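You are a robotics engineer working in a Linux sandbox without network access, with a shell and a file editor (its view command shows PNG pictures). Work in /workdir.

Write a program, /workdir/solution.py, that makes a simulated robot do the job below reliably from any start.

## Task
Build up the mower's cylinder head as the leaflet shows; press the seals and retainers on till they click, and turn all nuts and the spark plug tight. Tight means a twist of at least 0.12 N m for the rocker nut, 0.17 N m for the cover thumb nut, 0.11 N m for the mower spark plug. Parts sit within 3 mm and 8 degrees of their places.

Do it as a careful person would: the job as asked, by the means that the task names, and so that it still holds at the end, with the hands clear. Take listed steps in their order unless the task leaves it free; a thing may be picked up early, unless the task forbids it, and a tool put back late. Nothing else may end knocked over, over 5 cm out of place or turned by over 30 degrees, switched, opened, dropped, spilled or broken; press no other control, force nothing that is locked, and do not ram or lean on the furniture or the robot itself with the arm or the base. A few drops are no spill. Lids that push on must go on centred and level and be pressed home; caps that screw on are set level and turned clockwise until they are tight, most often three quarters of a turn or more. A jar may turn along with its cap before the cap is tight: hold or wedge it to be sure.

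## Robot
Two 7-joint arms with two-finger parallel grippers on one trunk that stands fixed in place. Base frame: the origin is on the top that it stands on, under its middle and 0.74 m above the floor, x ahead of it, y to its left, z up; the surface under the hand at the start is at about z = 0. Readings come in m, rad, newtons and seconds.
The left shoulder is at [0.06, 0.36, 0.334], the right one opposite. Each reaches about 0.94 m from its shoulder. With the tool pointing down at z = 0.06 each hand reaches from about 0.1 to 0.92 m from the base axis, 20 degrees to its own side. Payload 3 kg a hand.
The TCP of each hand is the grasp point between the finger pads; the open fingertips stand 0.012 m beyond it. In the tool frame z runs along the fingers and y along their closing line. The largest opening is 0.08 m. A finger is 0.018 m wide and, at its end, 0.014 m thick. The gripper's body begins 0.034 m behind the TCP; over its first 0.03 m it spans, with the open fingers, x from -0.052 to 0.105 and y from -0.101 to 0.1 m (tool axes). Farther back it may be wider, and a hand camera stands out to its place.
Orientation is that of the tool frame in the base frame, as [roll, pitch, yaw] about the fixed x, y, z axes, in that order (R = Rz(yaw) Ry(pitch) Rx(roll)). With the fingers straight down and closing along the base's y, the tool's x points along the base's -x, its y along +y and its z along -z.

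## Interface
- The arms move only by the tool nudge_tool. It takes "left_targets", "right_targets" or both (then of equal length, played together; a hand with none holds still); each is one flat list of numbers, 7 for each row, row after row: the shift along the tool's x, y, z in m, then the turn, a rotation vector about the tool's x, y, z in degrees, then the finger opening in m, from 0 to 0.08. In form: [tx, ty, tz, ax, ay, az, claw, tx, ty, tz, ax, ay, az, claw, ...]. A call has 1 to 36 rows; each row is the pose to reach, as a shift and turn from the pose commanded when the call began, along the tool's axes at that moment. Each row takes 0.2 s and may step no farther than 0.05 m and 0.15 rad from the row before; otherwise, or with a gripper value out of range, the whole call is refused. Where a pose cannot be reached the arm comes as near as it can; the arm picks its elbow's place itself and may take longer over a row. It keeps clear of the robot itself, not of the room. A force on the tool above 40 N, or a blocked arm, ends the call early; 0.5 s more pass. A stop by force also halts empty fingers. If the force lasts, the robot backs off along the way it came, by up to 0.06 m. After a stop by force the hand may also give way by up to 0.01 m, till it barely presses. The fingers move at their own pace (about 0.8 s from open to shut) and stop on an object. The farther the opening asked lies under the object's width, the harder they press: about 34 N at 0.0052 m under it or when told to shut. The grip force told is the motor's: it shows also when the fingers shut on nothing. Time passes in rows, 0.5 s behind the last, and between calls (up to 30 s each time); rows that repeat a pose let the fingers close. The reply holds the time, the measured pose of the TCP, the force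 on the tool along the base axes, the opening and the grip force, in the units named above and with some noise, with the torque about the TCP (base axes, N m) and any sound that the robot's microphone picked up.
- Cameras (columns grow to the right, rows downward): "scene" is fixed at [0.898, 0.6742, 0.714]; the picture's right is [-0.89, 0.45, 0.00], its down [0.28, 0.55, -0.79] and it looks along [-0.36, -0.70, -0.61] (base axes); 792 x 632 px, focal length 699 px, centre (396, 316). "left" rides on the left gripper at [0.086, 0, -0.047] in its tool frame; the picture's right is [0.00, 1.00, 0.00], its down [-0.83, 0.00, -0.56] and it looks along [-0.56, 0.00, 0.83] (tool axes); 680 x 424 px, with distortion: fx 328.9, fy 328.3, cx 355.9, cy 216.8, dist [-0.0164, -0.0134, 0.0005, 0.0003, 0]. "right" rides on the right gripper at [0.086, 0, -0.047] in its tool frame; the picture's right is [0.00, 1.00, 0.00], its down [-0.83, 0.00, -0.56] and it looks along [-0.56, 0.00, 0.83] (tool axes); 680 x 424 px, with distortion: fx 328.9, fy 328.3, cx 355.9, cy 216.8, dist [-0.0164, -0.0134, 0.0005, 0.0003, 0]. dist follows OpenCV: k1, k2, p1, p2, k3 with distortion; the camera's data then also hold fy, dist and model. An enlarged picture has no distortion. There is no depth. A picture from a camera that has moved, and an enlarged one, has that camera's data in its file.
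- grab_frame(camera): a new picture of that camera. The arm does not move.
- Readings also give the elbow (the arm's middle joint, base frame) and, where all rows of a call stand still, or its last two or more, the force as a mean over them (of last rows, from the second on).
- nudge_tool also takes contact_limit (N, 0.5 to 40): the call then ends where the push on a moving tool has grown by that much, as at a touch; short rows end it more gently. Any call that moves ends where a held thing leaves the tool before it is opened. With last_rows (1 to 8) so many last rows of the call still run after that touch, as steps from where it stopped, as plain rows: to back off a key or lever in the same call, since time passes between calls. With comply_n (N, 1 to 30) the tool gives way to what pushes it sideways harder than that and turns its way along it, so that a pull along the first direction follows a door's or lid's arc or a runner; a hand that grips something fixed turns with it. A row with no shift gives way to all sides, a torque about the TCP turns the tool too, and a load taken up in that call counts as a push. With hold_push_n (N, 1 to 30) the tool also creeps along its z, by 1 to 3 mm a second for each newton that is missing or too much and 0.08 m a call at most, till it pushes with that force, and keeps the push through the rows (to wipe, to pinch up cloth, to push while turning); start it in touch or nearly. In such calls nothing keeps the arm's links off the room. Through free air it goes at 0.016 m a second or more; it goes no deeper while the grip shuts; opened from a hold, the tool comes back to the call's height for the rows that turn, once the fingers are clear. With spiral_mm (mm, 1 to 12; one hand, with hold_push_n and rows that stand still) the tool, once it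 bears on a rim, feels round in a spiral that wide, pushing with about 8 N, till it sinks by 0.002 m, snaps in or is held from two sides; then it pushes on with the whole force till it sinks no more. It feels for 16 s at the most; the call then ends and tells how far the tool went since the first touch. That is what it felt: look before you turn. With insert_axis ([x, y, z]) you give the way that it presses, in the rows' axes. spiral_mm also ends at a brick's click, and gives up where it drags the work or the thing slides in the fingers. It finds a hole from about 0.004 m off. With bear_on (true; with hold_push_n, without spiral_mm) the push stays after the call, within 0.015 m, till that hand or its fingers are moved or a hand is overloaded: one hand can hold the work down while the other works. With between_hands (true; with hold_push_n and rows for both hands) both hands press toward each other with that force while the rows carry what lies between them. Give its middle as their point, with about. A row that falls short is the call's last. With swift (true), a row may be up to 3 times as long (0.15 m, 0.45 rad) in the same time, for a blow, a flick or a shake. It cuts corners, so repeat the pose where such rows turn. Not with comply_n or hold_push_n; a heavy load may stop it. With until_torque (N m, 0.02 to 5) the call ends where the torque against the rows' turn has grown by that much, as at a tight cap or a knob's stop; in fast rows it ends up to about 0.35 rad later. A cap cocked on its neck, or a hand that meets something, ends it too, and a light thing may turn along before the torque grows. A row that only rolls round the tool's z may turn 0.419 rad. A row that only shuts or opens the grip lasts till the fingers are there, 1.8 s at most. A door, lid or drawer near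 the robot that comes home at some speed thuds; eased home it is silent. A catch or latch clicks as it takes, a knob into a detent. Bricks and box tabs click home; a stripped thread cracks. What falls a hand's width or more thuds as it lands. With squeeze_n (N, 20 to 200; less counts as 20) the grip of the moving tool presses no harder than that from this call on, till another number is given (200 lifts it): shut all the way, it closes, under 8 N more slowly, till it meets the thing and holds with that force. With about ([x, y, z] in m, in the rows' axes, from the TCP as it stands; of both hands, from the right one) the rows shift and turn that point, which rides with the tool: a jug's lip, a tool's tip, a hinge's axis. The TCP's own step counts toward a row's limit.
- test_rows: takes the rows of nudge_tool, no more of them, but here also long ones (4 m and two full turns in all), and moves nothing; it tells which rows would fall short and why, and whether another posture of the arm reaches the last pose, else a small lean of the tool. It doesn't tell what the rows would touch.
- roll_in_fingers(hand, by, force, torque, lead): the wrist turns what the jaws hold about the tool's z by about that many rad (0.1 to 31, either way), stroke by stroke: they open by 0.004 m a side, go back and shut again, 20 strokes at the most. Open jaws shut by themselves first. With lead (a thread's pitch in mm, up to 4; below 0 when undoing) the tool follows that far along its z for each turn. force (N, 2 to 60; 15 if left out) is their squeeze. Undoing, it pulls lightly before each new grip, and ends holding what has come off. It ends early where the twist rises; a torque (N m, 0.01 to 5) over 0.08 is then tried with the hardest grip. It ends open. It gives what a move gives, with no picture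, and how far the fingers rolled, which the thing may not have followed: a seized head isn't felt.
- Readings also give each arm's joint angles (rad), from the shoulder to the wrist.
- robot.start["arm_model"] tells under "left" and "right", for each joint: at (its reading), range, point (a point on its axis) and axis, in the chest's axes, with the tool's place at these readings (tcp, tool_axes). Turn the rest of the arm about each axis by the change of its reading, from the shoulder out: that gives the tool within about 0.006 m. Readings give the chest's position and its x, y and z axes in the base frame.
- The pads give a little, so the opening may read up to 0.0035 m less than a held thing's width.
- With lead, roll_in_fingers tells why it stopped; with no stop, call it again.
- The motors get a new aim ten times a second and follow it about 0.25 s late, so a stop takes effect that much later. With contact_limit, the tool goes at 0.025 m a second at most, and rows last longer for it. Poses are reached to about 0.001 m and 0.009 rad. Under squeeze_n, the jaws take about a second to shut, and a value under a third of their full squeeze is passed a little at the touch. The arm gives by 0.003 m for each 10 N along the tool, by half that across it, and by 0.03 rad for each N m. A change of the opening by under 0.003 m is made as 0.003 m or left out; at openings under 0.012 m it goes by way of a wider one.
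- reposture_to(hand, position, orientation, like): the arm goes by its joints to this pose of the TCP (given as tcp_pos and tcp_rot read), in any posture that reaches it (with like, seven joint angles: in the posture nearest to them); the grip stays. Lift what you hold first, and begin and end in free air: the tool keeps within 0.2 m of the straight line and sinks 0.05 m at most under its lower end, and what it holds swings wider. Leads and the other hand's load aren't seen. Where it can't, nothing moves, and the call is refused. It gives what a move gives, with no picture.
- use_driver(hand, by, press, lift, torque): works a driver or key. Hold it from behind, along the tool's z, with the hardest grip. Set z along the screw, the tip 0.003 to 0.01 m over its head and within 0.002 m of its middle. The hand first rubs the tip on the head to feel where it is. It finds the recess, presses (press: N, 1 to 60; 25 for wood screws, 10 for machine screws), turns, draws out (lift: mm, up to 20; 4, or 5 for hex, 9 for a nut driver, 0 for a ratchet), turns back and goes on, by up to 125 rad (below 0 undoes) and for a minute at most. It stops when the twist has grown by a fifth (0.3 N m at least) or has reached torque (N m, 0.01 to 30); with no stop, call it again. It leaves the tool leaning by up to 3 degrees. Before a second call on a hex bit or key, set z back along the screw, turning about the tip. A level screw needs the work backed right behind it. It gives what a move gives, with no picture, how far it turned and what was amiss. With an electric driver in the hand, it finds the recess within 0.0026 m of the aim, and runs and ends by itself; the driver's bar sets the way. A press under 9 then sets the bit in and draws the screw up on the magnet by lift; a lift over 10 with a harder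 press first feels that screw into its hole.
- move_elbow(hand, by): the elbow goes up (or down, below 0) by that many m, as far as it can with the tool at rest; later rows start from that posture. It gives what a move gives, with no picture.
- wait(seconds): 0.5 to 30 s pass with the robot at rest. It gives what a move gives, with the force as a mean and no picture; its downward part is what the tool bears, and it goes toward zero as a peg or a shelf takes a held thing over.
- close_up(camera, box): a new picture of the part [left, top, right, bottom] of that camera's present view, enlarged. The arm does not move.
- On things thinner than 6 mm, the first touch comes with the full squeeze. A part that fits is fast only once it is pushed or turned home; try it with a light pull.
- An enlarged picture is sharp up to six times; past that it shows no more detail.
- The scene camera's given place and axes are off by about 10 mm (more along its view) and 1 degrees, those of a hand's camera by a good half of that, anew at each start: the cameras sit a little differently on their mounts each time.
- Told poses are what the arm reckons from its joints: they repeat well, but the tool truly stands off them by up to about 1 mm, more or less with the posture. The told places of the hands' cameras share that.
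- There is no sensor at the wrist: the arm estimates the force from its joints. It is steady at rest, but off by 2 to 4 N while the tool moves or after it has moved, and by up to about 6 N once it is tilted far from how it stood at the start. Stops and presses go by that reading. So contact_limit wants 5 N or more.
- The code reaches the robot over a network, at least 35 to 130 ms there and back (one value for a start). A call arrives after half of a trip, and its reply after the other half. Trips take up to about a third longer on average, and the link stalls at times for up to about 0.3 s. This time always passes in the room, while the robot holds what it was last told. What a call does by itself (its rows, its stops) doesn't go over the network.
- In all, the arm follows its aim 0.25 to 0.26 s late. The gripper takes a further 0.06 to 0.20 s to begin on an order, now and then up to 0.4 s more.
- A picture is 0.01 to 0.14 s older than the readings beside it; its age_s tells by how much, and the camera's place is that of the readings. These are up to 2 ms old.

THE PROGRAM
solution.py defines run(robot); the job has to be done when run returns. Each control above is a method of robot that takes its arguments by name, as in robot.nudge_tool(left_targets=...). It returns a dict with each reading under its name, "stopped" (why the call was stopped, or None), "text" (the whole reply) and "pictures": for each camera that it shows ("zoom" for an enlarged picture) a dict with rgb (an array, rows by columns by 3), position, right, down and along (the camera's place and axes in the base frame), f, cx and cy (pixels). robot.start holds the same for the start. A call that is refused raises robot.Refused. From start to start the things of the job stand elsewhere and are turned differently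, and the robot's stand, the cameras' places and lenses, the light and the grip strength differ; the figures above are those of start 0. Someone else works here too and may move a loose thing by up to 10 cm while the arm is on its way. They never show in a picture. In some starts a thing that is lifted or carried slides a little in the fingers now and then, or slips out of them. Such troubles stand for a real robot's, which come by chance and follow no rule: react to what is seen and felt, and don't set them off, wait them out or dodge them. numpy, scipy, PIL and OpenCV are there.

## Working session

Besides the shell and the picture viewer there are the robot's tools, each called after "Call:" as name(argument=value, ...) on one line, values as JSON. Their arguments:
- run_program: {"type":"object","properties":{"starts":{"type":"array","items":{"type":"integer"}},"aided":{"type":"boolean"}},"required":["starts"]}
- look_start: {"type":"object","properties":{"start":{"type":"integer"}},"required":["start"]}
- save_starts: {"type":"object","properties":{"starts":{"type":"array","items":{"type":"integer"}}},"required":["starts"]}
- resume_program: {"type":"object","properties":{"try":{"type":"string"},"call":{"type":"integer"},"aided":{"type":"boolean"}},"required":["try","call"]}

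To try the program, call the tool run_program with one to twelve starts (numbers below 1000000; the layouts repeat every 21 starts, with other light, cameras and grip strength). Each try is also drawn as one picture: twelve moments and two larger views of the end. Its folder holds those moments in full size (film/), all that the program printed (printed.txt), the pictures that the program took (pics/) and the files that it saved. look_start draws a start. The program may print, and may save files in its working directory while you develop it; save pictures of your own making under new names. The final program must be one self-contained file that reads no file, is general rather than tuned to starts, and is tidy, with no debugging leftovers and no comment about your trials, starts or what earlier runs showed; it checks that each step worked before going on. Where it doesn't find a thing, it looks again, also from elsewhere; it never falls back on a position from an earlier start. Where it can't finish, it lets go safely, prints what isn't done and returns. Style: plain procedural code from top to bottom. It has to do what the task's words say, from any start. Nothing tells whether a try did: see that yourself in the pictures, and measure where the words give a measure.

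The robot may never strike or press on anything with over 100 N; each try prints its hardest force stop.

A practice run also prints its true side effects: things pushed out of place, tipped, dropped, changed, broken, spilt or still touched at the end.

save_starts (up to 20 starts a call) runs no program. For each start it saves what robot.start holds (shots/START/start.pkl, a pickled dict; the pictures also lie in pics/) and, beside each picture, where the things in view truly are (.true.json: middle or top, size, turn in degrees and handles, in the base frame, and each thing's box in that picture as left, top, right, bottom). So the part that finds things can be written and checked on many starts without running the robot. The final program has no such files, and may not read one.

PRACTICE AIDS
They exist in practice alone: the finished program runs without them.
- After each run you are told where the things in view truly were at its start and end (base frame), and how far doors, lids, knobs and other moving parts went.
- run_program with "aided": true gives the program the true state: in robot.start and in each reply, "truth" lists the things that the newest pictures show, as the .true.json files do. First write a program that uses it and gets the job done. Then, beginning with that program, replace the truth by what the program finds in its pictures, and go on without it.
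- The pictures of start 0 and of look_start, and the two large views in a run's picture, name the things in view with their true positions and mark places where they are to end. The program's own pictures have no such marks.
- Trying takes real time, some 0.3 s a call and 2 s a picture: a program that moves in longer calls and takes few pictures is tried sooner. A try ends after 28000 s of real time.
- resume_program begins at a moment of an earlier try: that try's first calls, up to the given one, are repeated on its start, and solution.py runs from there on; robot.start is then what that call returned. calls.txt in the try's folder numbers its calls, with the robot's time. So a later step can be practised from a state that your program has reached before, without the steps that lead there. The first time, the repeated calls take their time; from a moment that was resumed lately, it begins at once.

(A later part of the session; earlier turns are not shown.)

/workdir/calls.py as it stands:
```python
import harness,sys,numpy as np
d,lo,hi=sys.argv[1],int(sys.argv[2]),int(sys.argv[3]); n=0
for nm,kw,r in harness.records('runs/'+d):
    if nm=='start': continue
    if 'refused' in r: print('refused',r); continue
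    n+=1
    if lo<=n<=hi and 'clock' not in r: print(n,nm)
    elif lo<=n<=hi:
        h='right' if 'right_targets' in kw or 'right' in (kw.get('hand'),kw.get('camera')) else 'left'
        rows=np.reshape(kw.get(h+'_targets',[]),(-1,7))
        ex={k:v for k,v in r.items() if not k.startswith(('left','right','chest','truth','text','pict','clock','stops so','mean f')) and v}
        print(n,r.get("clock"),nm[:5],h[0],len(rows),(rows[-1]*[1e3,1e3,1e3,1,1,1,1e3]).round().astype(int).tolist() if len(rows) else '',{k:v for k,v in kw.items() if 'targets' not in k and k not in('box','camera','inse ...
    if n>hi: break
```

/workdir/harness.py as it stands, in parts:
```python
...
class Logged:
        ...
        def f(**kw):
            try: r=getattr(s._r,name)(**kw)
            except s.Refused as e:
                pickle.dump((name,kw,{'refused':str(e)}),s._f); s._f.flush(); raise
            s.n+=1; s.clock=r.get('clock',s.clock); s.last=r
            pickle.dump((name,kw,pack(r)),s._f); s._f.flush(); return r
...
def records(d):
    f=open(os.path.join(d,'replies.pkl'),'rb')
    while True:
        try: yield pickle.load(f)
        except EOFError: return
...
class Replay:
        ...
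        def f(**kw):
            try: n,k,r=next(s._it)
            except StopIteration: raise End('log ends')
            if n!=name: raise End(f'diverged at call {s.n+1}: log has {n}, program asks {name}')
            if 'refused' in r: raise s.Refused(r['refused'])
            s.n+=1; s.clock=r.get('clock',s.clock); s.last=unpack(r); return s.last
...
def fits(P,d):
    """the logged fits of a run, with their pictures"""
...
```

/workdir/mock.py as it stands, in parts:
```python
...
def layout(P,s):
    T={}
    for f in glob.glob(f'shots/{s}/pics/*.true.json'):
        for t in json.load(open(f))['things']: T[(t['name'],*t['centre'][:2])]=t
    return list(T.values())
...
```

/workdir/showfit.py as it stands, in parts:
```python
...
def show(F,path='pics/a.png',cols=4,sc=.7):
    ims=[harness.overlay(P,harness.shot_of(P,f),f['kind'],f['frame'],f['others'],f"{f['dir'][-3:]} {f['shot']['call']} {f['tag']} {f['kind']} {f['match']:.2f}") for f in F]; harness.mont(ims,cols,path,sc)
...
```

View /workdir/runs/022_start1/film.png

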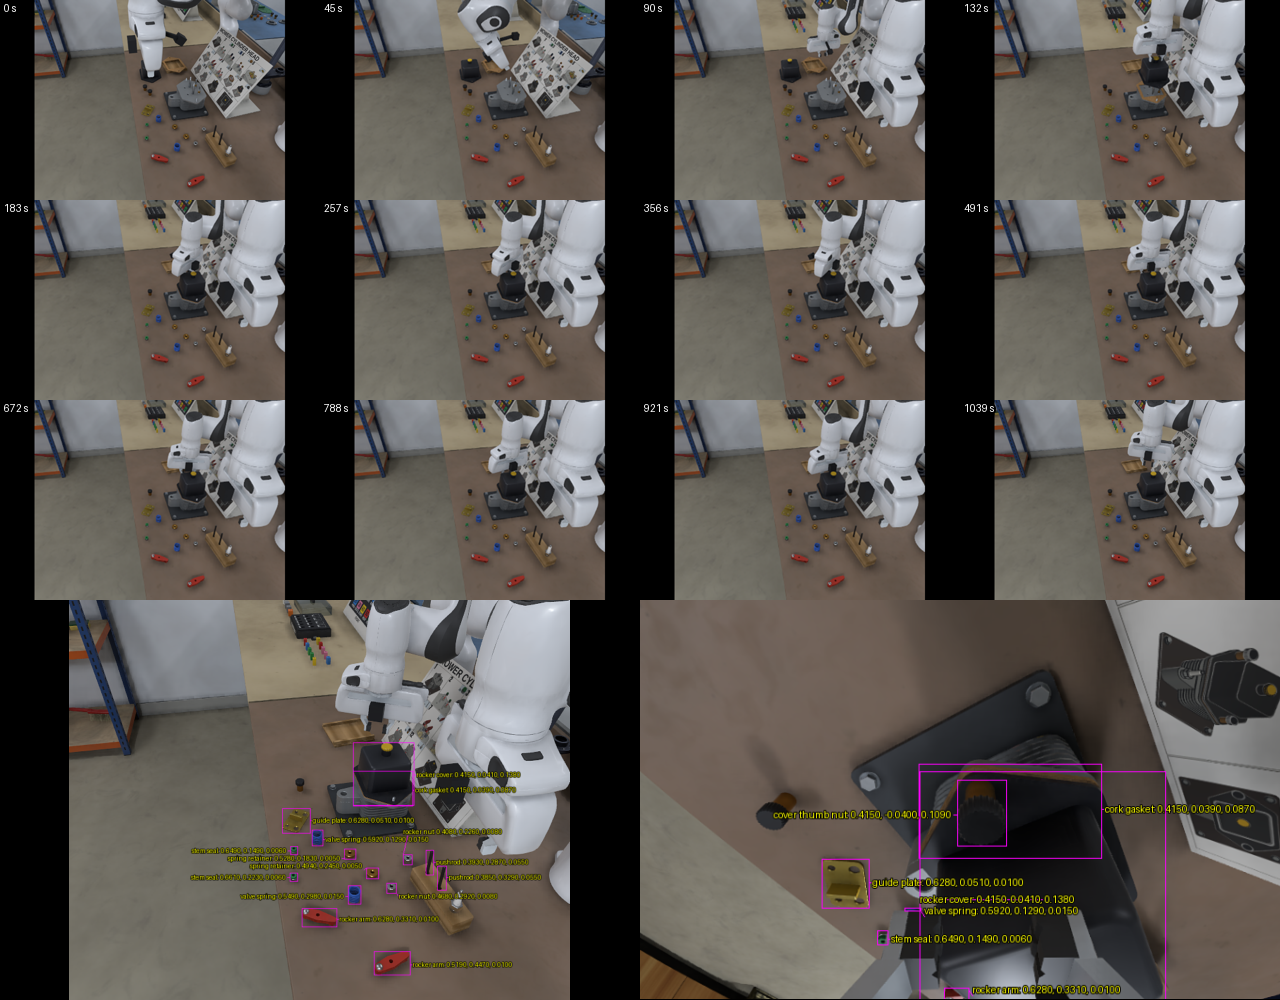

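```bash
cd /workdir; cat > chat.py <<'E'
import harness,sys,numpy as np
def go(d,name,y,h):
  n=0; last=None; tot=0; o=[]
  for nm,kw,r in harness.records('runs/'+d):
    if nm=='start' or 'refused' in r: continue
    n+=1
    T=[t for t in r.get('truth') or [] if name in t['name'] and abs(t['centre'][1]*1000-y)<4 and .05<t['centre'][2]<.16 and 0.40<t['centre'][0]<.52]
    if T:
        t=T[0]
        if last is not None: tot+=(last-t['yaw']+60)%360-60
        last=t['yaw']
        if tot>1850 and h+'_targets' in kw and kw[h+'_targets'][-1]==0: o.append(f"{tot:.0f}:{','.join(str(round(f)) for f in r[h+'_ft_force'])}")
  print(d,name,y,' '.join(o[:40]))
go('020_start1','thumb',-40,'right'); go('020_start9','thumb',-140,'right')
for y in (66,14): go('020_start1','rocker nut',y,'left')
for y in (-34,-86): go('020_start9','rocker nut',y,'left')
go('022_start43','thumb',-40,'right'); go('022_start1','thumb',-40,'right')
E
python chat.py; grep "twist\|STEP" runs/020_start1/log.txt | awk '{print $1,$2,$3,$4}' | awk 'NR>1{printf "%s:%d/%d ", $1,$2-a,$3-b}{a=$2;b=$3}' | cut -c1-2000
```

```text
020_start1 thumb -40 1856:-1,0,1 1926:0,0,0 1996:-1,-1,0 2066:0,0,0 2137:-4,-3,0 2198:6,3,-7 2213:-5,-1,3 2222:0,0,0 2224:0,5,0 2225:7,2,-10 2225:-2,0,1 2225:-4,2,0 2230:3,3,-2 2229:-5,1,2 2229:-4,2,0 2229:-4,1,1 2229:-4,0,0 2230:1,2,2 2230:1,1,0 2230:-2,2,1 2230:-2,0,1 2230:-2,0,0 2230:0,1,0 2230:-4,1,2 2230:-4,1,2 2230:0,2,0 2230:0,1,0 2230:-4,1,2
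020_start9 thumb -140 1856:-2,0,0 1926:0,1,0 1996:0,3,0 2067:-2,2,1 2137:-1,3,1 2160:-2,1,-1 2160:0,2,2 2160:-2,0,2 2160:-3,-1,2 2160:-2,0,1 2160:-4,0,1 2160:0,0,0 2160:-3,2,1 2160:-1,0,1 2160:-4,2,0 2160:-2,2,-1 2160:-3,1,3 2160:-2,0,1
020_start1 rocker nut 66 2086:-2,3,1 2100:-1,1,2 2101:-1,2,2 2102:0,0,-1 2102:1,0,4 2103:-1,-1,1 2104:-2,2,2 2104:-1,1,2 2105:-2,3,2 2105:0,2,0 2105:-1,0,-1 2105:0,0,0 2105:0,1,0 2105:0,2,1 2105:0,1,0 2105:0,1,1 2105:1,-2,-1 2105:1,0,0 2105:-5,3,0 2105:-2,0,2 2105:-2,2,2 2105:-1,0,2 2105:-2,2,2 2105:-1,1,3 2105:1,-1,0 2105:0,2,3 2105:0,1,0 2105:-1,2,1 2105:0,0,-2 2105:-2,0,0 2105:0,0,0 2105:-1,0,0 2105:0,-1,0 2105:0,-1,2 2105:3,-2,0 2105:0,-1,1 2105:-1,0,2 2105:-1,-1,0 2105:-1,0,1 2105:-1,1,0
020_start1 rocker nut 14 2100:-5,3,0 2102:-2,0,2 2103:-2,2,2 2105:-1,0,2 2107:-2,2,2 2108:-1,1,3 2109:1,-1,0 2109:0,2,3 2109:0,1,0 2109:-1,2,1 2109:0,0,-2 2109:-2,0,0 2109:0,0,0 2109:-1,0,0 2109:0,-1,0 2109:0,-1,2 2109:3,-2,0 2109:0,-1,1 2109:-1,0,2 2109:-1,-1,0 2109:-1,0,1 2109:-1,1,0 2109:0,0,0 2109:0,0,1 2109:0,0,0 2109:-3,0,1 2109:0,0,0 2109:-2,-1,1 2109:0,1,1 2109:1,-1,1 2109:0,2,2 2109:1,0,1 2109:-1,1,1 2109:0,-1,1 2109:1,1,0 2109:1,-2,2 2109:2,0,0 2109:-2,0,4 2109:2,0,1 2109:1,-1,-1
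020_start9 rocker nut -34 2094:4,-4,2 2224:1,2,0 2226:1,1,0 2228:2,3,0 2230:2,2,0 2230:0,0,1 2230:0,0,-1 2230:0,-1,0 2230:0,-1,0 2230:0,-1,0 2230:0,-1,0 2230:-1,0,0 2230:1,-2,-3 2230:0,0,0 2230:2,-2,0 2230:1,0,0 2230:3,2,-1 2230:0,1,0 2230:0,-1,-1 2230:0,0,-1 2230:0,0,-1 2230:0,0,-1 2230:0,0,-1 2230:0,-1,1 2230:2,1,1 2230:0,-1,0 2230:2,0,-1 2230:5,0,0 2230:4,-2,1 2230:2,0,-1 2230:3,-4,0 2230:4,-6,0 2230:4,-2,0 2230:4,-2,-1 2230:3,-3,-1 2230:3,-3,0 2230:0,-2,0 2230:-2,-2,0 2230:-2,0,-1 2230:-1,0,-1
020_start9 rocker nut -86 2102:2,-2,0 2104:1,0,0 2105:3,2,-1 2105:0,1,0 2105:0,-1,-1 2105:0,0,-1 2105:0,0,-1 2105:0,0,-1 2105:0,0,-1 2105:0,-1,1 2105:2,1,1 2105:0,-1,0 2105:2,0,-1 2105:5,0,0 2105:4,-2,1 2105:2,0,-1 2105:3,-4,0 2105:4,-6,0 2105:4,-2,0 2105:4,-2,-1 2105:3,-3,-1 2105:3,-3,0 2105:0,-2,0 2105:-2,-2,0 2105:-2,0,-1 2105:-1,0,-1 2105:-1,0,-1 2105:-2,0,-1 2105:-1,0,1 2105:-1,0,0 2105:-1,-2,8 2105:-1,1,-1 2105:0,2,0 2105:-3,0,7 2105:-1,0,0 2105:0,1,0 2105:5,-1,7 2105:-1,-3,7 2105:-2,0,-1 2105:-1,1,-1
022_start43 thumb -40 2222:0,-1,3 2221:-2,-1,6 2220:4,-3,-1 2219:8,-1,-5 2219:11,-8,0 2217:7,2,-7 2216:5,1,-4 2215:4,-2,-4 2213:8,-1,-3 2211:6,0,-4 2209:5,-1,-6 2205:4,0,-4 2202:-4,-4,11 2199:0,-2,2 2196:-2,-2,5 2185:0,-2,4 2158:1,-3,0 2192:-13,-14,6 2196:-2,-4,9 2203:-6,-6,11 2204:-2,-4,2 2207:5,-2,-4 2208:-2,-2,0 2203:-6,-4,12 2200:2,0,0 2194:5,1,-7 2181:6,0,-4 2157:0,-4,0 2195:-3,-9,0 2200:-1,-6,8 2206:-5,-4,14 2207:-3,-6,0 2209:0,-1,0 2212:-1,-2,4 2209:1,-1,4 2206:6,-5,1 2202:-7,-4,10 2197:5,-2,-1 2188:3,-2,2 2161:3,-1,1
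022_start1 thumb -40 2243:-8,-5,19 2242:-3,1,1 2241:5,0,1 2241:-11,-1,15 2240:4,0,-5 2240:3,2,-5 2239:6,-6,2 2237:-11,1,10 2236:-10,-2,13 2235:1,6,-4 2234:4,0,-7 2232:3,0,-8 2230:-4,0,3 2228:-4,0,1 2227:-1,-1,0 2226:1,2,0 2225:-5,2,5 2224:-5,2,3 2223:-12,-2,18 2222:-2,3,0 2221:-8,-2,8 2219:-13,-7,15 2217:2,5,-4 2215:-13,-3,18 2210:2,0,-5 2204:-11,-2,14 2197:-7,0,9 2183:4,2,-1 2155:-3,0,0 2195:-14,-9,2 2208:-3,2,1 2210:-1,-1,0 2217:-8,1,10 2221:-10,0,16 2221:0,-2,1 2218:-3,-1,1 2215:7,4,-6 2211:5,4,-10 2207:-4,2,6 2199:-6,2,6
83:45/59 119:43/56 141:28/47 160:26/43 192:41/57 226:39/68 244:22/42 263:25/44 285:28/47 307:27/45 329:27/42 370:85/141 373:8/14 377:10/13 381:9/13 384:8/14 387:9/14 393:11/17 397:9/13 400:9/11 403:4/6 436:79/139 439:8/13 442:9/14 445:8/15 451:11/19 455:9/17 458:9/13 461:8/15 464:9/14 467:4/6 488:29/50 510:31/47 574:111/154 578:6/9 581:4/9 584:5/8 587:7/10 590:6/9 593:5/10 598:6/13 601:6/15 604:5/14 610:8/20 614:6/12 617:5/10 623:8/12 627:6/16 631:6/11 637:8/11 640:5/8 646:7/9 650:6/9 653:5/8 657:6/10 660:4/7 665:7/10 669:5/12 675:8/11 679:6/11 684:6/12 687:5/9 690:5/9 693:3/4 749:106/150 752:5/8 755:4/9 758:5/8 761:5/8 764:5/10 767:5/11 770:4/9 773:5/10 776:5/10 779:4/9 782:5/10 785:5/10 788:5/11 791:4/9 794:5/10 797:5/10 800:5/7 803:4/8 806:5/8 809:5/9 812:5/8 815:5/8 818:5/10 821:5/8 824:4/9 827:5/9 830:5/9 833:5/9 836:4/9 839:3/4 896:145/172 900:9/12 904:8/11 907:8/11 910:7/9 915:10/13 918:7/11 921:8/8 925:9/12 931:11/12 935:8/10 940:9/10 945:10/10 948:7/7 951:8/10 956:10/11 962:10/11 967:9/10 970:8/8 973:8/9 976:7/8 979:8/9 982:9/9 988:10/11 
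```

```bash
cd /workdir; python brief.py 020_start2 020_start5 020_start9 | cut -c1-420 | grep -v "TROUBLE no\|^$" | head -70
```

```text
== runs/020_start2  [3 head 0.97] [22 calibrated right [415.1 40.2 85.5] -0.09 0.96] [45 calibrated left [415.1 40.2 85.7] 0.27 0.96] [49 leaflet [285.5 -53.6 0.7] 2.25 0.93]
49 76s seal: a1 b.00 [54 TROUBLE the seal is no longer where it was [([641, 181, 6], 99.0, 0, [0, 12]), ([588, 143, 6], 87.0, 0, [0, 12])]] [56 truth [([641, 181, 6], 99.0, 0, [0, 12]), ([615, 119, 6], 87.0, 0, [0, 12])]] a.98 b.98 w13.9 h.85 h.86 v26.8 v7.5 PT-1.37/23N S.89 ok
95 138s seal: a1 b.98 w13.9 h.79 h.90 v23.3 v7.3 PT-1.37/25N S.91 ok
131 180s spring: a1 b.68 w23.4 h.61(-1.4,-0.6,1.5) h.59 v4.2 v4.1 @3.9(0.3,1.2) v3.9 v3.6 @2.6(0.1,0.0) v2.5 v2.6 @1.8(-1.3,-1.4) S.88(1.7,-0.2,1.6)<0.1,-4.4,-0.0> ok
161 252s spring: a1 [164 make room spring left] a1 b.78 w23.4 h.55(-0.1,-0.7,2.0)<-0.0,-3.2,-0.0> [177 put down spring [455.0 190.2 0.7]] a1 b.78 w23.0 h.64 h.64 v4.4 v4.4 @4.8(-1.8,1.4) v4.6 v3.9 @2.7(0.5,0.2) v2.4 v2.4 @1.3(-0.2,-0.2) S.74(0.2,0.7,1.6) ok
212 357s retainer: a1 b.95 w23.8 h.95 [!226 thud stopped in row 6 (left hand): the held thing left the tool; the commanded pose is now the me] [226 TROUBLE the left arm did not get to its place [([496, 154, 5], 126.0, 0, [0, 11]), ([515, 314, 6], 119.0, 4, [-1, 12])]] [228 truth [([496, 154, 5], 126.0, 0, [0, 11]), ([515, 314, 5], 119.0, 0, [0, 11])]] a1 [235 make room retainer left] a1 b.98 w23.0 h.70<-0.0,-2.1,0.0>
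290 475s retainer: a1 b.97 w23.2 h.95 h.93 v37.4 v28.9 PT-0.27/18N S.90 ok
324 514s plate: a.98 b.87 w4.9 h.84 h.79 v43.2 v5.3 S.92 ok
347 544s pushrod: a.98(1.8,1.7,0.1) [352 TROUBLE the left arm did not get to its place [([232, 250, 55], 65.0, 2, [8, 102]), ([250, 289, 55], 65.0, 2, [8, 102])]] [354 truth [([232, 250, 55], 65.0, 2, [8, 102]), ([250, 289, 55], 65.0, 2, [8, 102])]] a.99(1.8,1.6,0.1) [362 TROUBLE the left arm did not get to its place [([232, 250, 55], 65.0, 2, [8, 102]), ([250, 289, 55], 65.0, 2, [8, 102])]] [364 truth [([232, 250, 5
378 583s pushrod: a1(1.8,1.7,0.1) [382 TROUBLE the left arm did not get to its place [([232, 250, 55], 65.0, 2, [8, 102]), ([250, 289, 55], 65.0, 2, [8, 102])]] [384 truth [([232, 250, 55], 65.0, 2, [8, 102]), ([250, 289, 55], 65.0, 2, [8, 102])]] a.98(1.8,1.7,0.1) [392 TROUBLE the left arm did not get to its place [([232, 250, 55], 65.0, 2, [8, 102]), ([250, 289, 55], 65.0, 2, [8, 102])]] [394 truth [([232, 250, 55]
== runs/020_start5  [3 head 0.98] [22 calibrated right [414.9 40.0 85.0] -0.02 0.95] [45 calibrated left [414.3 40.6 84.8] -0.23 0.95] [49 leaflet [302.0 -27.1 -0.2] 1.66 0.93]
49 77s seal: a1 b.97 w13.7 h.87 h.87 v7.5 PT-0.47/22N S.94 ok
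82 123s seal: a1 [85 make room seal left] a1 b.98 w12.8 h.81 [96 put down seal [480.0 190.6 -0.2]] a1 b.96 w14.0 h.78 h.87 v37.1 v37.1 @7.3(-0.6,-0.9) PT-0.77/24N S.90 ok
137 243s spring: a1 b.73 w23.9 h.58 h.61 v1.7 S.70(0.1,0.1,1.4) ok
159 272s spring: a1(0.6,1.9,-0.0) b.73 w23.8 h.69 h.58 v2.1 S.76(0.5,-0.2,1.8) ok
181 300s retainer: a1 b.95 w23.8 h.93 h.85 [!200 snap stopped in row 5 (left hand): the force on the tool changed by as much as was asked; the com] v27.9 [!213 None stopped in row 2 (left hand): the force on the tool passed its limit at 42 N (the readings a] PF0.53/0N PF0.63/34N [!240 None stopped in row 2 (left hand): the force on the tool passed its limit at 44 N (the readings a] PF0.53/-1N [241 TROUBLE the retaine
424 666s plate: a.90 b.87 w5.0 h.86 h.83 v3.5 S.77 ok
446 694s pushrod: a.97(2.0,1.3,0.1) [450 TROUBLE the left arm did not get to its place [([308, 287, 55], 111.0, 2, [8, 102]), ([293, 326, 55], 111.0, 2, [8, 102])]] [452 truth [([308, 287, 55], 111.0, 2, [8, 102]), ([293, 326, 55], 111.0, 2, [8, 102])]] a.98(1.9,1.1,0.1) [460 TROUBLE the left arm did not get to its place [([308, 287, 55], 111.0, 2, [8, 102]), ([293, 326, 55], 111.0, 2, [8, 102])]] [462 truth [([308, 
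== runs/020_start9  [3 head 0.96] [22 calibrated right [414.9 -59.8 85.7] 0.26 0.95] [45 calibrated left [414.5 -59.9 86.1] 0.26 0.95] [49 leaflet [288.6 56.5 1.1] 2.98 0.94]
49 76s seal: a1 b.97 w13.8 h.82 h.87 v37.3 v37.2 @7.7(-0.6,0.3) PT-1.71/20N S.91 ok
85 126s seal: a1 b.97 w12.7 h.81 h.82 v36.5 v7.8 PT-1.71/26N S.91 ok
122 170s spring: a1 b.70 w23.8 h.63 h.57 v2.7 v2.7 @2.6(-1.7,1.0) v2.4 v2.4 @1.0(1.2,-1.8) S.72(0.5,-0.6,1.4) ok
149 225s spring: a.78 b.08 [154 TROUBLE the spring is no longer where it was [([385, -35, 100], 155.0, 0, [85, 115]), ([651, 120, 15], 68.0, 0, [0, 30])]] [156 truth [([385, -35, 100], 155.0, 0, [85, 115]), ([651, 121, 15], 68.0, 0, [0, 30])]] a1(3.6,0.7,-0.1) b.75 w23.0 h.62 h.57 v2.7 v2.7 @2.4(-2.5,1.2) v2.2 v2.1 S.75(0.0,0.3,1.4) ok
188 278s retainer: a1 b.97 w22.7 h.84 h.87 v29.5 PT-0.61/18N S.92 ok
222 317s retainer: a1 b.98 w23.0 h.93 h.80 v29.4 PT-0.51/20N S.86 ok
257 359s plate: a.97 b.79 w5.1 h.75 h.82 v4.5 S.85(-0.3,-0.1,1.1) ok
279 389s pushrod: a.97(2.0,1.0,0.0) b.96(-3.2,0.2,0.1) w5.4 h.95(1.0,-1.6,0.6) h.81 v-49.6 S.97 ok
302 422s pushrod: a.98(2.1,0.6,0.0) b1(-2.9,0.2,0.1) w5.4 h.89(0.4,-1.7,1.0) h.77 v-49.5 S.00 ok
324 451s rocker: a1 b.99 w20.5 h.97 h.97 v38.9 S.94 ok
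346 478s rocker: a1 b.97 w20.5 h.95 h.92 v39.3 S.92 ok
368 504s rocker nut: a.82 b.79 w16.5 h.65 h.66 v60.5 pullT0.0 t.06 t.02 t.11 t.11 t.25 [417 screwed rocker nut 10 3] S.90 ok
419 625s rocker nut: a.75 b.82 w16.5 h.76 h.71 v60.6 pullT0.0 t.20 t.26 t.23 [469 screwed rocker nut 8 3] S.83 ok
471 735s gasket: a1 b.90 w0.0 [483 TROUBLE the gasket is not in the hand [([280, -284, 18], 108.0, 0, [16, 20])]] [485 truth [([280, -284, 18], 108.0, 0, [16, 20])]] a1 b.86 w0.0 [500 TROUBLE the gasket is not in the hand [([280, -284, 18], 108.0, 0, [16, 20])]] [502 truth [([280, -284, 18], 108.0, 0, [16, 20])]] a1 b.85 w0.0 [517 TROUBLE the gasket is not in the hand [([280, -284, 18], 108.0, 0, [16, 20])]] [519 tru
523 801s cover: a.97 b.98 w25.4 h.96 h.89 v2.7 S.94(-0.1,1.1,-4.1) [545 DOUBT cover [([415, -59, 134], 90.0, 0, [85, 182])]]
545 833s thumb nut: a.52 b.81 w21.6 h.91 h.90 v15.7 pullT0.2 t-.02 t-.05 t-.01 t-.05 t-.10 t-.04 t-.01 t.24 t.17 t.12 t.11 t.22 t.17 t.12 t.17 t.31 t.11 t.17 t.22 t.25 [668 screwed thumb nut 43 3] S.71(-0.2,-0.3,1.1) ok
670 1042s thumb nut: a.62 b.68 w21.3 h.74 h.89 v16.1 pullT0.0 t-.01 t.01 t.02 t.06 t.07 t-.01 t.12 t.33 t.17 t.25 [772 screwed thumb nut 33 3] S.80(0.2,0.1,1.1) ok
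```

```bash
cd /workdir; python - <<'E'
import mock,numpy as np
for s in range(20):
    L=mock.layout(None,s); o=[]
    for t in L:
        c=np.array(t['centre'])*1000; r=min(np.hypot(c[0]-60,c[1]-y) for y in(360,-360))
        if r<(370 if 'gasket' in t['name'] else 325): o.append(f"{t['name'].split()[-1]}({c[0]:.0f},{c[1]:.0f})r{r:.0f}"+(f"y{t['yaw']:.0f}" if 'gasket' in t['name'] else ''))
    print(s,' '.join(o))
E
```

```text
0 gasket(311,-337)r252y101
1 gasket(408,-306)r352y96
2 pushrod(232,250)r204 pushrod(250,289)r203 gasket(422,-308)r366y100 nut(342,274)r295
3 pushrod(364,280)r314 pushrod(371,321)r313 gasket(410,-270)r361y90
4 gasket(405,-333)r346y57
5 pushrod(308,287)r259 pushrod(293,326)r235 gasket(407,-235)r369y77
6 pushrod(336,286)r286 pushrod(356,323)r298 gasket(369,-382)r310y58
7 pushrod(321,360)r261 pushrod(343,396)r285 gasket(419,-314)r362y95
8 gasket(340,-324)r282y111
9 gasket(280,-284)r233y108
10 pushrod(277,328)r219 pushrod(280,370)r220 gasket(411,-295)r357y83
11 pushrod(357,272)r310 gasket(360,-378)r301y116
12 pushrod(318,258)r277 pushrod(341,293)r289 gasket(402,-364)r342y96
13 pushrod(355,265)r310 pushrod(374,302)r319 gasket(381,-334)r322y93
14 pushrod(335,296)r282 pushrod(331,338)r272
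15 pushrod(315,389)r257 pushrod(296,426)r245
16 gasket(402,-275)r352y110
17 gasket(317,-377)r258y111
18 pushrod(252,218)r239 gasket(395,-313)r338y86
19 gasket(399,-247)r357y96
```

```bash
cd /workdir; python brief.py 020_start2 205 292 -f | cut -c1-2500; python calls.py 020_start2 218 226 | cut -c1-220;  python calls.py 020_start2 243 290 | grep -v "close\|grab" | cut -c1-200
```

```text
== runs/020_start2  @2.7(0.5,0.2) v2.4 v2.4 @1.3(-0.2,-0.2) S.74(0.2,0.7,1.6) ok
212 357s retainer: |scan cover(597,-269) rack(254,297) pushrod(233,252) pushrod(250,289) plug(272,337) gasket(421,-308) board(421,-308) rocker(551,331) rocker(644,314) plate(639,48) retainer(536,275) retainer(496,153) rocker nut(514,378) rocker nut(342,274) thumb nut(618,-30) thumb nut(551,-97) a1 |plan retainer -60.00 36.50 b.95 |both [0.0 0.0 0.3] [535.1 274.3 1.0] w23.8 h.95 [!226 thud stopped in row 6 (left hand): the held thing left the tool; the commanded pose is now the me] [226 TROUBLE the left arm did not get to its place [([496, 154, 5], 126.0, 0, [0, 11]), ([515, 314, 6], 119.0, 4, [-1, 12])]] [228 truth [([496, 154, 5], 126.0, 0, [0, 11]), ([515, 314, 5], 119.0, 0, [0, 11])]] |scan cover(597,-269) rack(254,297) pushrod(233,252) pushrod(250,289) plug(272,337) gasket(421,-308) board(421,-308) rocker(550,331) plate(639,48) rocker(644,314) retainer(496,154) retainer(515,314) rocker nut(514,378) rocker nut(342,274) thumb nut(618,-30) thumb nut(551,-97) a1 [235 make room retainer left] |scan cover(597,-269) rack(254,297) pushrod(233,252) pushrod(250,289) plug(272,337) gasket(421,-308) board(421,-308) plate(639,48) rocker(545,331) rocker(644,314) retainer(496,154) retainer(515,315) rocker nut(514,378) rocker nut(342,274) thumb nut(618,-30) thumb nut(551,-97) a1 b.98 |both [0.2 0.0 0.5] [496.2 153.5 1.3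] w23.0 h.70<-0.0,-2.1,0.0> [248 put down retainer [505.0 190.2 0.7]] [!249 None stopped in row 6 (left hand): the held thing left the tool; the commanded pose is now the me] [249 TROUBLE the left arm did not get to its place [([509, 205, 5], 126.0, 0, [0, 11]), ([515, 314, 5], 119.0, 0, [0, 11])]] [251 truth [([509, 205, 5], 126.0, 0, [0, 11]), ([515, 314, 5], 119.0, 0, [0, 11])]] |scan cover(597,-269) rack(254,297) pushrod(233,252) pushrod(250,289) plug(272,337) gasket(421,-308) board(421,-308) rocker(550,331) rocker(643,314) plate(639,48) retainer(515,314) retainer(510,204) rocker nut(514,378) rocker nut(342,274) thumb nut(618,-30) thumb nut(551,-97) a1 |plan retainer -120.00 36.50 b.95 |both [0.0 -0.0 0.4] [515.1 313.7 1.2] w23.8 h.96 h.93 |hover [0.3 0.0 -0.1] [-0.5 -0.2 16.4] v42.4 v39.9 @29.1(-0.2,0.1) |touch retainer 1.03 PT-0.17/21N S.93(0.1,0.0,1.1) ok
290 475s retainer: |scan cover(597,-269) rack(254,297) pushrod(233,252) pushrod(250,289) plug(272,337) gasket(421,-308) board(421,-308) rocker(550,331) rocker(644,314) plate(639,48) retainer(510,205) rocker nut(514,378) rocker nut(342,274) thumb nut(618,-30) thumb nut(551,-97)
218 367.5 nudge l 1 [1, 1, 22, 0, 0, 0, 36]  -> [535.0, 274.2, 44.8] [-180, 0, 120] F [0.2, -0.6, 2.2] w 35.9  
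219 369.3 nudge l 6 [0, 0, 28, 0, 0, 0, 36] {'contact_limit': 8} -> [535.8, 274.6, 17.5] [180, 0, 120] F [0.5, -0.1, 1.7] w 35.9  
220 370.2 nudge l 2 [0, -1, 1, 0, 0, 0, 36]  -> [535.2, 273.9, 16.3] [180, 0, 120] F [0.3, 0.1, 2.8] w 35.9  
221 371.2 nudge l 2 [0, 0, -1, 0, 0, 0, 36]  -> [534.5, 274.5, 17.4] [-180, 0, 120] F [-0.6, -1.9, 0.4] w 35.9  
222 372.2 nudge l 2 [0, 0, 0, 0, 0, 0, 36]  -> [535.3, 274.0, 17.3] [180, 0, 120] F [-0.4, -0.7, 0.3] w 35.9  
223 373.4 nudge l 1 [0, 0, 0, 0, 0, 0, 0]  -> [536.0, 274.7, 17.4] [180, 0, 120] F [1.8, -0.2, 1.2] w 23.8  
224 374.5 nudge l 3 [0, 0, -45, 0, 0, 0, 0]  -> [535.1, 275.0, 61.7] [180, 0, 120] F [2.4, -1.2, -0.6] w 23.8  
225 close_up
226 376.2 nudge l 14 [-106, -234, -97, 0, 0, -60, 0]  -> [501.4, 218.3, 187.8] [180, 0, 136] F [0.8, 0.2, 2.2] w 0.0  {'stopped': 'stopped in row 6 (left hand): the held thing left the tool; the commanded pose is now the
243 413.5 nudge l 2 [0, 0, 0, 0, 0, 0, 36]  -> [496.4, 156.0, 17.1] [180, 15, 90] F [1.3, -0.3, 0.2] w 37.0  
244 414.5 nudge l 2 [-1, 0, 0, 0, 0, 0, 36]  -> [495.8, 155.0, 16.9] [180, 15, 90] F [1.7, -1.6, -0.9] w 37.0  
245 415.5 nudge l 2 [0, 0, 0, 0, 0, 0, 36]  -> [496.4, 155.8, 17.3] [180, 15, 90] F [0.5, -1.6, 0.4] w 37.0  
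246 416.6 nudge l 1 [0, 0, 0, 0, 0, 0, 0]  -> [496.5, 155.7, 17.2] [-180, 15, 90] F [-1.6, -0.3, 1.4] w 23.0  
247 417.8 nudge l 3 [-11, 0, -44, 0, 0, 0, 0]  -> [496.0, 155.2, 62.2] [-180, 15, 90] F [1.1, -0.8, 1.2] w 23.0  
249 419.6 nudge l 9 [44, 9, 24, 0, 2, 0, 0]  -> [504.7, 192.7, 122.6] [180, 12, 90] F [1.3, -0.3, 2.8] w 0.0  {'stopped': 'stopped in row 6 (left hand): the held thing left the tool; the commanded pos
252 420.8 nudge l 1 [0, 0, 0, 0, 0, 0, 12]  -> [504.6, 192.9, 122.6] [180, 12, 90] F [1.4, -0.1, 2.5] w 12.0  
253 422.0 nudge l 3 [-23, 0, -105, 0, 0, 0, 12]  -> [504.8, 193.0, 230.6] [180, 12, 90] F [-0.6, -1.3, -0.3] w 12.0  
254 422.8 nudge r 1 [0, 0, 0, 0, 0, 0, 80]  -> [448.9, -429.7, 339.9] [-180, 0, 180] F [0.3, -1.8, -0.6] w 80.0  
255 423.5 nudge r 1 [0, 0, 0, 0, 0, 0, 80]  -> [448.9, -429.7, 339.9] [-180, 0, 180] F [0.4, -1.7, -0.7] w 80.0  
256 428.7 nudge l 19 [118, 59, -38, 12, 32, -91, 80]  -> [564.2, 316.7, 241.6] [-180, -28, 180] F [0.7, -2.2, 2.1] w 80.0  
259 435.8 nudge l 25 [-39, -3, 177, -29, -17, 117, 36]  -> [515.5, 313.4, 67.0] [180, 0, 60] F [0.0, -0.8, 3.3] w 36.1  
261 436.8 nudge l 1 [0, -1, 22, 0, 0, 0, 36]  -> [515.0, 313.3, 44.5] [180, 0, 60] F [0.7, -0.3, 2.7] w 36.1  
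262 438.6 nudge l 6 [0, 0, 27, 0, 0, 0, 36] {'contact_limit': 8} -> [514.9, 314.3, 17.5] [-180, 0, 60] F [0.5, -0.7, 1.4] w 36.1  
263 439.5 nudge l 2 [0, 0, 0, 0, 0, 0, 36]  -> [515.0, 314.2, 17.7] [-180, 0, 60] F [0.6, -0.7, 1.3] w 36.1  
264 440.5 nudge l 2 [0, 0, 1, 0, 0, 0, 36]  -> [515.7, 313.6, 16.9] [-180, 0, 60] F [0.5, 0.3, 2.5] w 36.1  
265 441.5 nudge l 2 [0, -1, 0, 0, 0, 0, 36]  -> [514.3, 313.2, 16.7] [180, 0, 60] F [0.9, 1.9, 1.1] w 36.1  
266 442.5 nudge l 1 [0, 0, 0, 0, 0, 0, 0]  -> [514.2, 313.5, 17.5] [180, 0, 60] F [0.2, 0.0, 0.5] w 23.8  
267 443.6 nudge l 3 [0, 0, -45, 0, 0, 0, 0]  -> [514.4, 313.2, 61.6] [180, 0, 60] F [0.7, -0.6, 0.6] w 23.8  
269 448.8 nudge l 22 [-278, 11, -98, 1, 0, -120, 0]  -> [385.6, 66.3, 159.9] [-180, -1, -180] F [0.5, -3.5, 0.5] w 23.8  
271 449.9 nudge l 2 [1, 0, 11, 0, 0, 0, 0]  -> [384.7, 66.5, 149.2] [-180, -1, -180] F [1.2, -1.4, 1.6] w 23.8  
272 450.9 nudge l 2 [0, 0, 0, 0, 0, 0, 0]  -> [385.0, 66.2, 149.1] [180, -1, -180] F [-0.8, 0.8, 0.3] w 23.8  
273 451.9 nudge l 2 [0, 0, 0, 0, 0, 0, 0]  -> [384.9, 66.1, 149.0] [179, -1, 180] F [0.5, -0.5, 0.8] w 23.8  
274 453.0 nudge l 5 [0, 0, 21, 0, 0, 0, 0] {'contact_limit': 6} -> [385.4, 66.3, 144.5] [179, -1, 180] F [1.8, -0.8, -0.4] w 23.8  {'stopped': "stopped in row 3 (left hand): the force on the tool chan
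275 454.1 nudge l 4 [0, 0, 16, 0, 0, 0, 0] {'contact_limit': 6} -> [385.5, 66.0, 142.0] [179, -1, 180] F [3.1, -0.5, -0.9] w 23.8  {'stopped': "stopped in row 3 (left hand): the force on the tool chan
276 460.9 nudge l 3 [0, 0, 0, 0, 0, 0, 0] {'hold_push_n': 8, 'spiral_mm': 3} -> [385.3, 66.1, 131.2] [180, 0, -180] F [2.3, -2.0, 1.8] w 23.6  {'stopped': 'stopped in row 3 (left hand): it sank and be
277 462.4 nudge l 1 [0, 0, 0, 0, 0, 0, 32]  -> [385.3, 66.1, 131.2] [180, 0, 180] F [1.4, -1.6, 1.0] w 31.5  
278 463.2 nudge l 1 [0, 0, -12, 0, 0, 0, 32]  -> [385.4, 66.6, 142.2] [-180, 0, -180] F [2.9, -1.0, 1.2] w 31.5  
279 464.3 nudge l 1 [0, 0, 0, 0, 0, 0, 12]  -> [385.3, 66.4, 143.1] [-180, 0, -180] F [0.2, -2.5, 0.1] w 11.6  
280 465.3 nudge l 2 [0, 0, 0, 0, 0, 0, 12]  -> [384.6, 65.7, 143.1] [-180, 0, -180] F [1.6, 1.3, 0.0] w 11.6  
281 466.3 nudge l 2 [0, 0, 0, 0, 0, 0, 12]  -> [384.7, 65.7, 143.1] [-180, 0, -180] F [1.6, 1.2, 0.0] w 11.6  
282 467.2 nudge l 2 [0, 0, 0, 0, 0, 0, 12]  -> [385.4, 66.4, 143.3] [-180, -1, -180] F [2.0, -0.3, 2.2] w 11.6  
283 468.5 nudge l 3 [0, 0, 12, 0, -1, 0, 12] {'contact_limit': 6} -> [385.5, 65.9, 136.2] [-180, 0, -180] F [2.3, -0.8, 4.3] w 11.6  {'stopped': "stopped in row 3 (left hand): the force on the tool ch
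284 469.5 nudge l 2 [0, 0, 2, 0, 0, 0, 12]  -> [385.7, 66.0, 136.1] [-180, 0, -180] F [2.3, -2.6, 8.3] w 11.8  
285 470.5 nudge l 2 [0, 0, 2, 0, 0, 0, 12]  -> [385.8, 66.0, 136.0] [-180, 0, -180] F [2.5, -3.3, 11.2] w 11.8  
286 471.4 nudge l 2 [0, 0, 2, 0, 0, 0, 12]  -> [385.8, 66.1, 135.8] [-180, 0, -180] F [0.2, -2.0, 17.6] w 11.8  
287 472.4 nudge l 2 [0, 0, 2, 0, 0, 0, 12]  -> [385.4, 66.3, 135.0] [-180, 0, -180] F [-2.7, -0.7, 21.1] w 11.6  {'heard': 'snap'}
288 473.6 nudge l 3 [0, 0, -20, 0, 0, 0, 12]  -> [384.1, 66.3, 149.2] [180, 0, 180] F [-0.1, -2.7, 1.5] w 11.6  
289 474.8 nudge l 3 [0, 0, -55, 0, 0, 0, 12]  -> [384.1, 65.8, 204.8] [180, 0, -180] F [1.6, 0.0, 1.8] w 11.6  
```

```bash
cd /workdir; python - <<'E'
import harness,showfit
P=showfit.P
F=[f for d in('020_start1','020_start9') for f in harness.fits(P,'runs/'+d) if f['kind']=='plug']
showfit.show(F[:9],cols=3,sc=.9)
E
python brief.py 020_start9 772 900 -f | cut -c1-1500
```

```text
== runs/020_start9  [772 screwed thumb nut 33 3] S.80(0.2,0.1,1.1) ok
774 1221s plug: |scan rack(391,219) plug(370,258) gasket(280,-284) board(280,-284) a.64 |plan plug -62.02 24.90 b.57 |both [-0.7 0.4 -0.8] [369.9 256.9 26.3] w11.9 h.68(1.4,-2.4,1.0) h.62(1.2,0.0,0.8) |hover [-0.2 -0.3 -0.3] [-29.7 0.2 35.8] v-24.6 v-24.6 @-25.1(-2.0,0.8) v-25.2 v-24.9 @-25.9(1.5,2.4) v-26.0 v-26.0 @-37.2(0.3,-0.4) pullF4.7 v-31.0 pullF8.3 v-31.1 pullF7.4 v-30.9 [819 TROUBLE the thread of the plug does not take [([505, -56, 89], -161.0, 57, [59, 119])]] [821 truth [([505, -56, 88], -161.0, 57, [58, 118])]] |scan rack(391,217) gasket(280,-284) board(280,-284) |scan rack(390,217) gasket(280,-284) board(280,-284) |scan rack(391,219) gasket(280,-284) board(280,-284) [855 TROUBLE no plug is to be found [([615, -63, 10], 127.0, 90, [0, 21])]]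 [857 truth [([615, -63, 10], 127.0, 90, [0, 21])]] |scan rack(391,217) gasket(280,-284) board(280,-284) |scan rack(390,217) gasket(280,-284) board(280,-284) |scan rack(391,219) gasket(280,-284) board(280,-284) [891 TROUBLE no plug is to be found [([615, -63, 10], 127.0, 90, [0, 21])]] [893 truth [([615, -63, 10], 127.0, 90, [0, 21])]]
```

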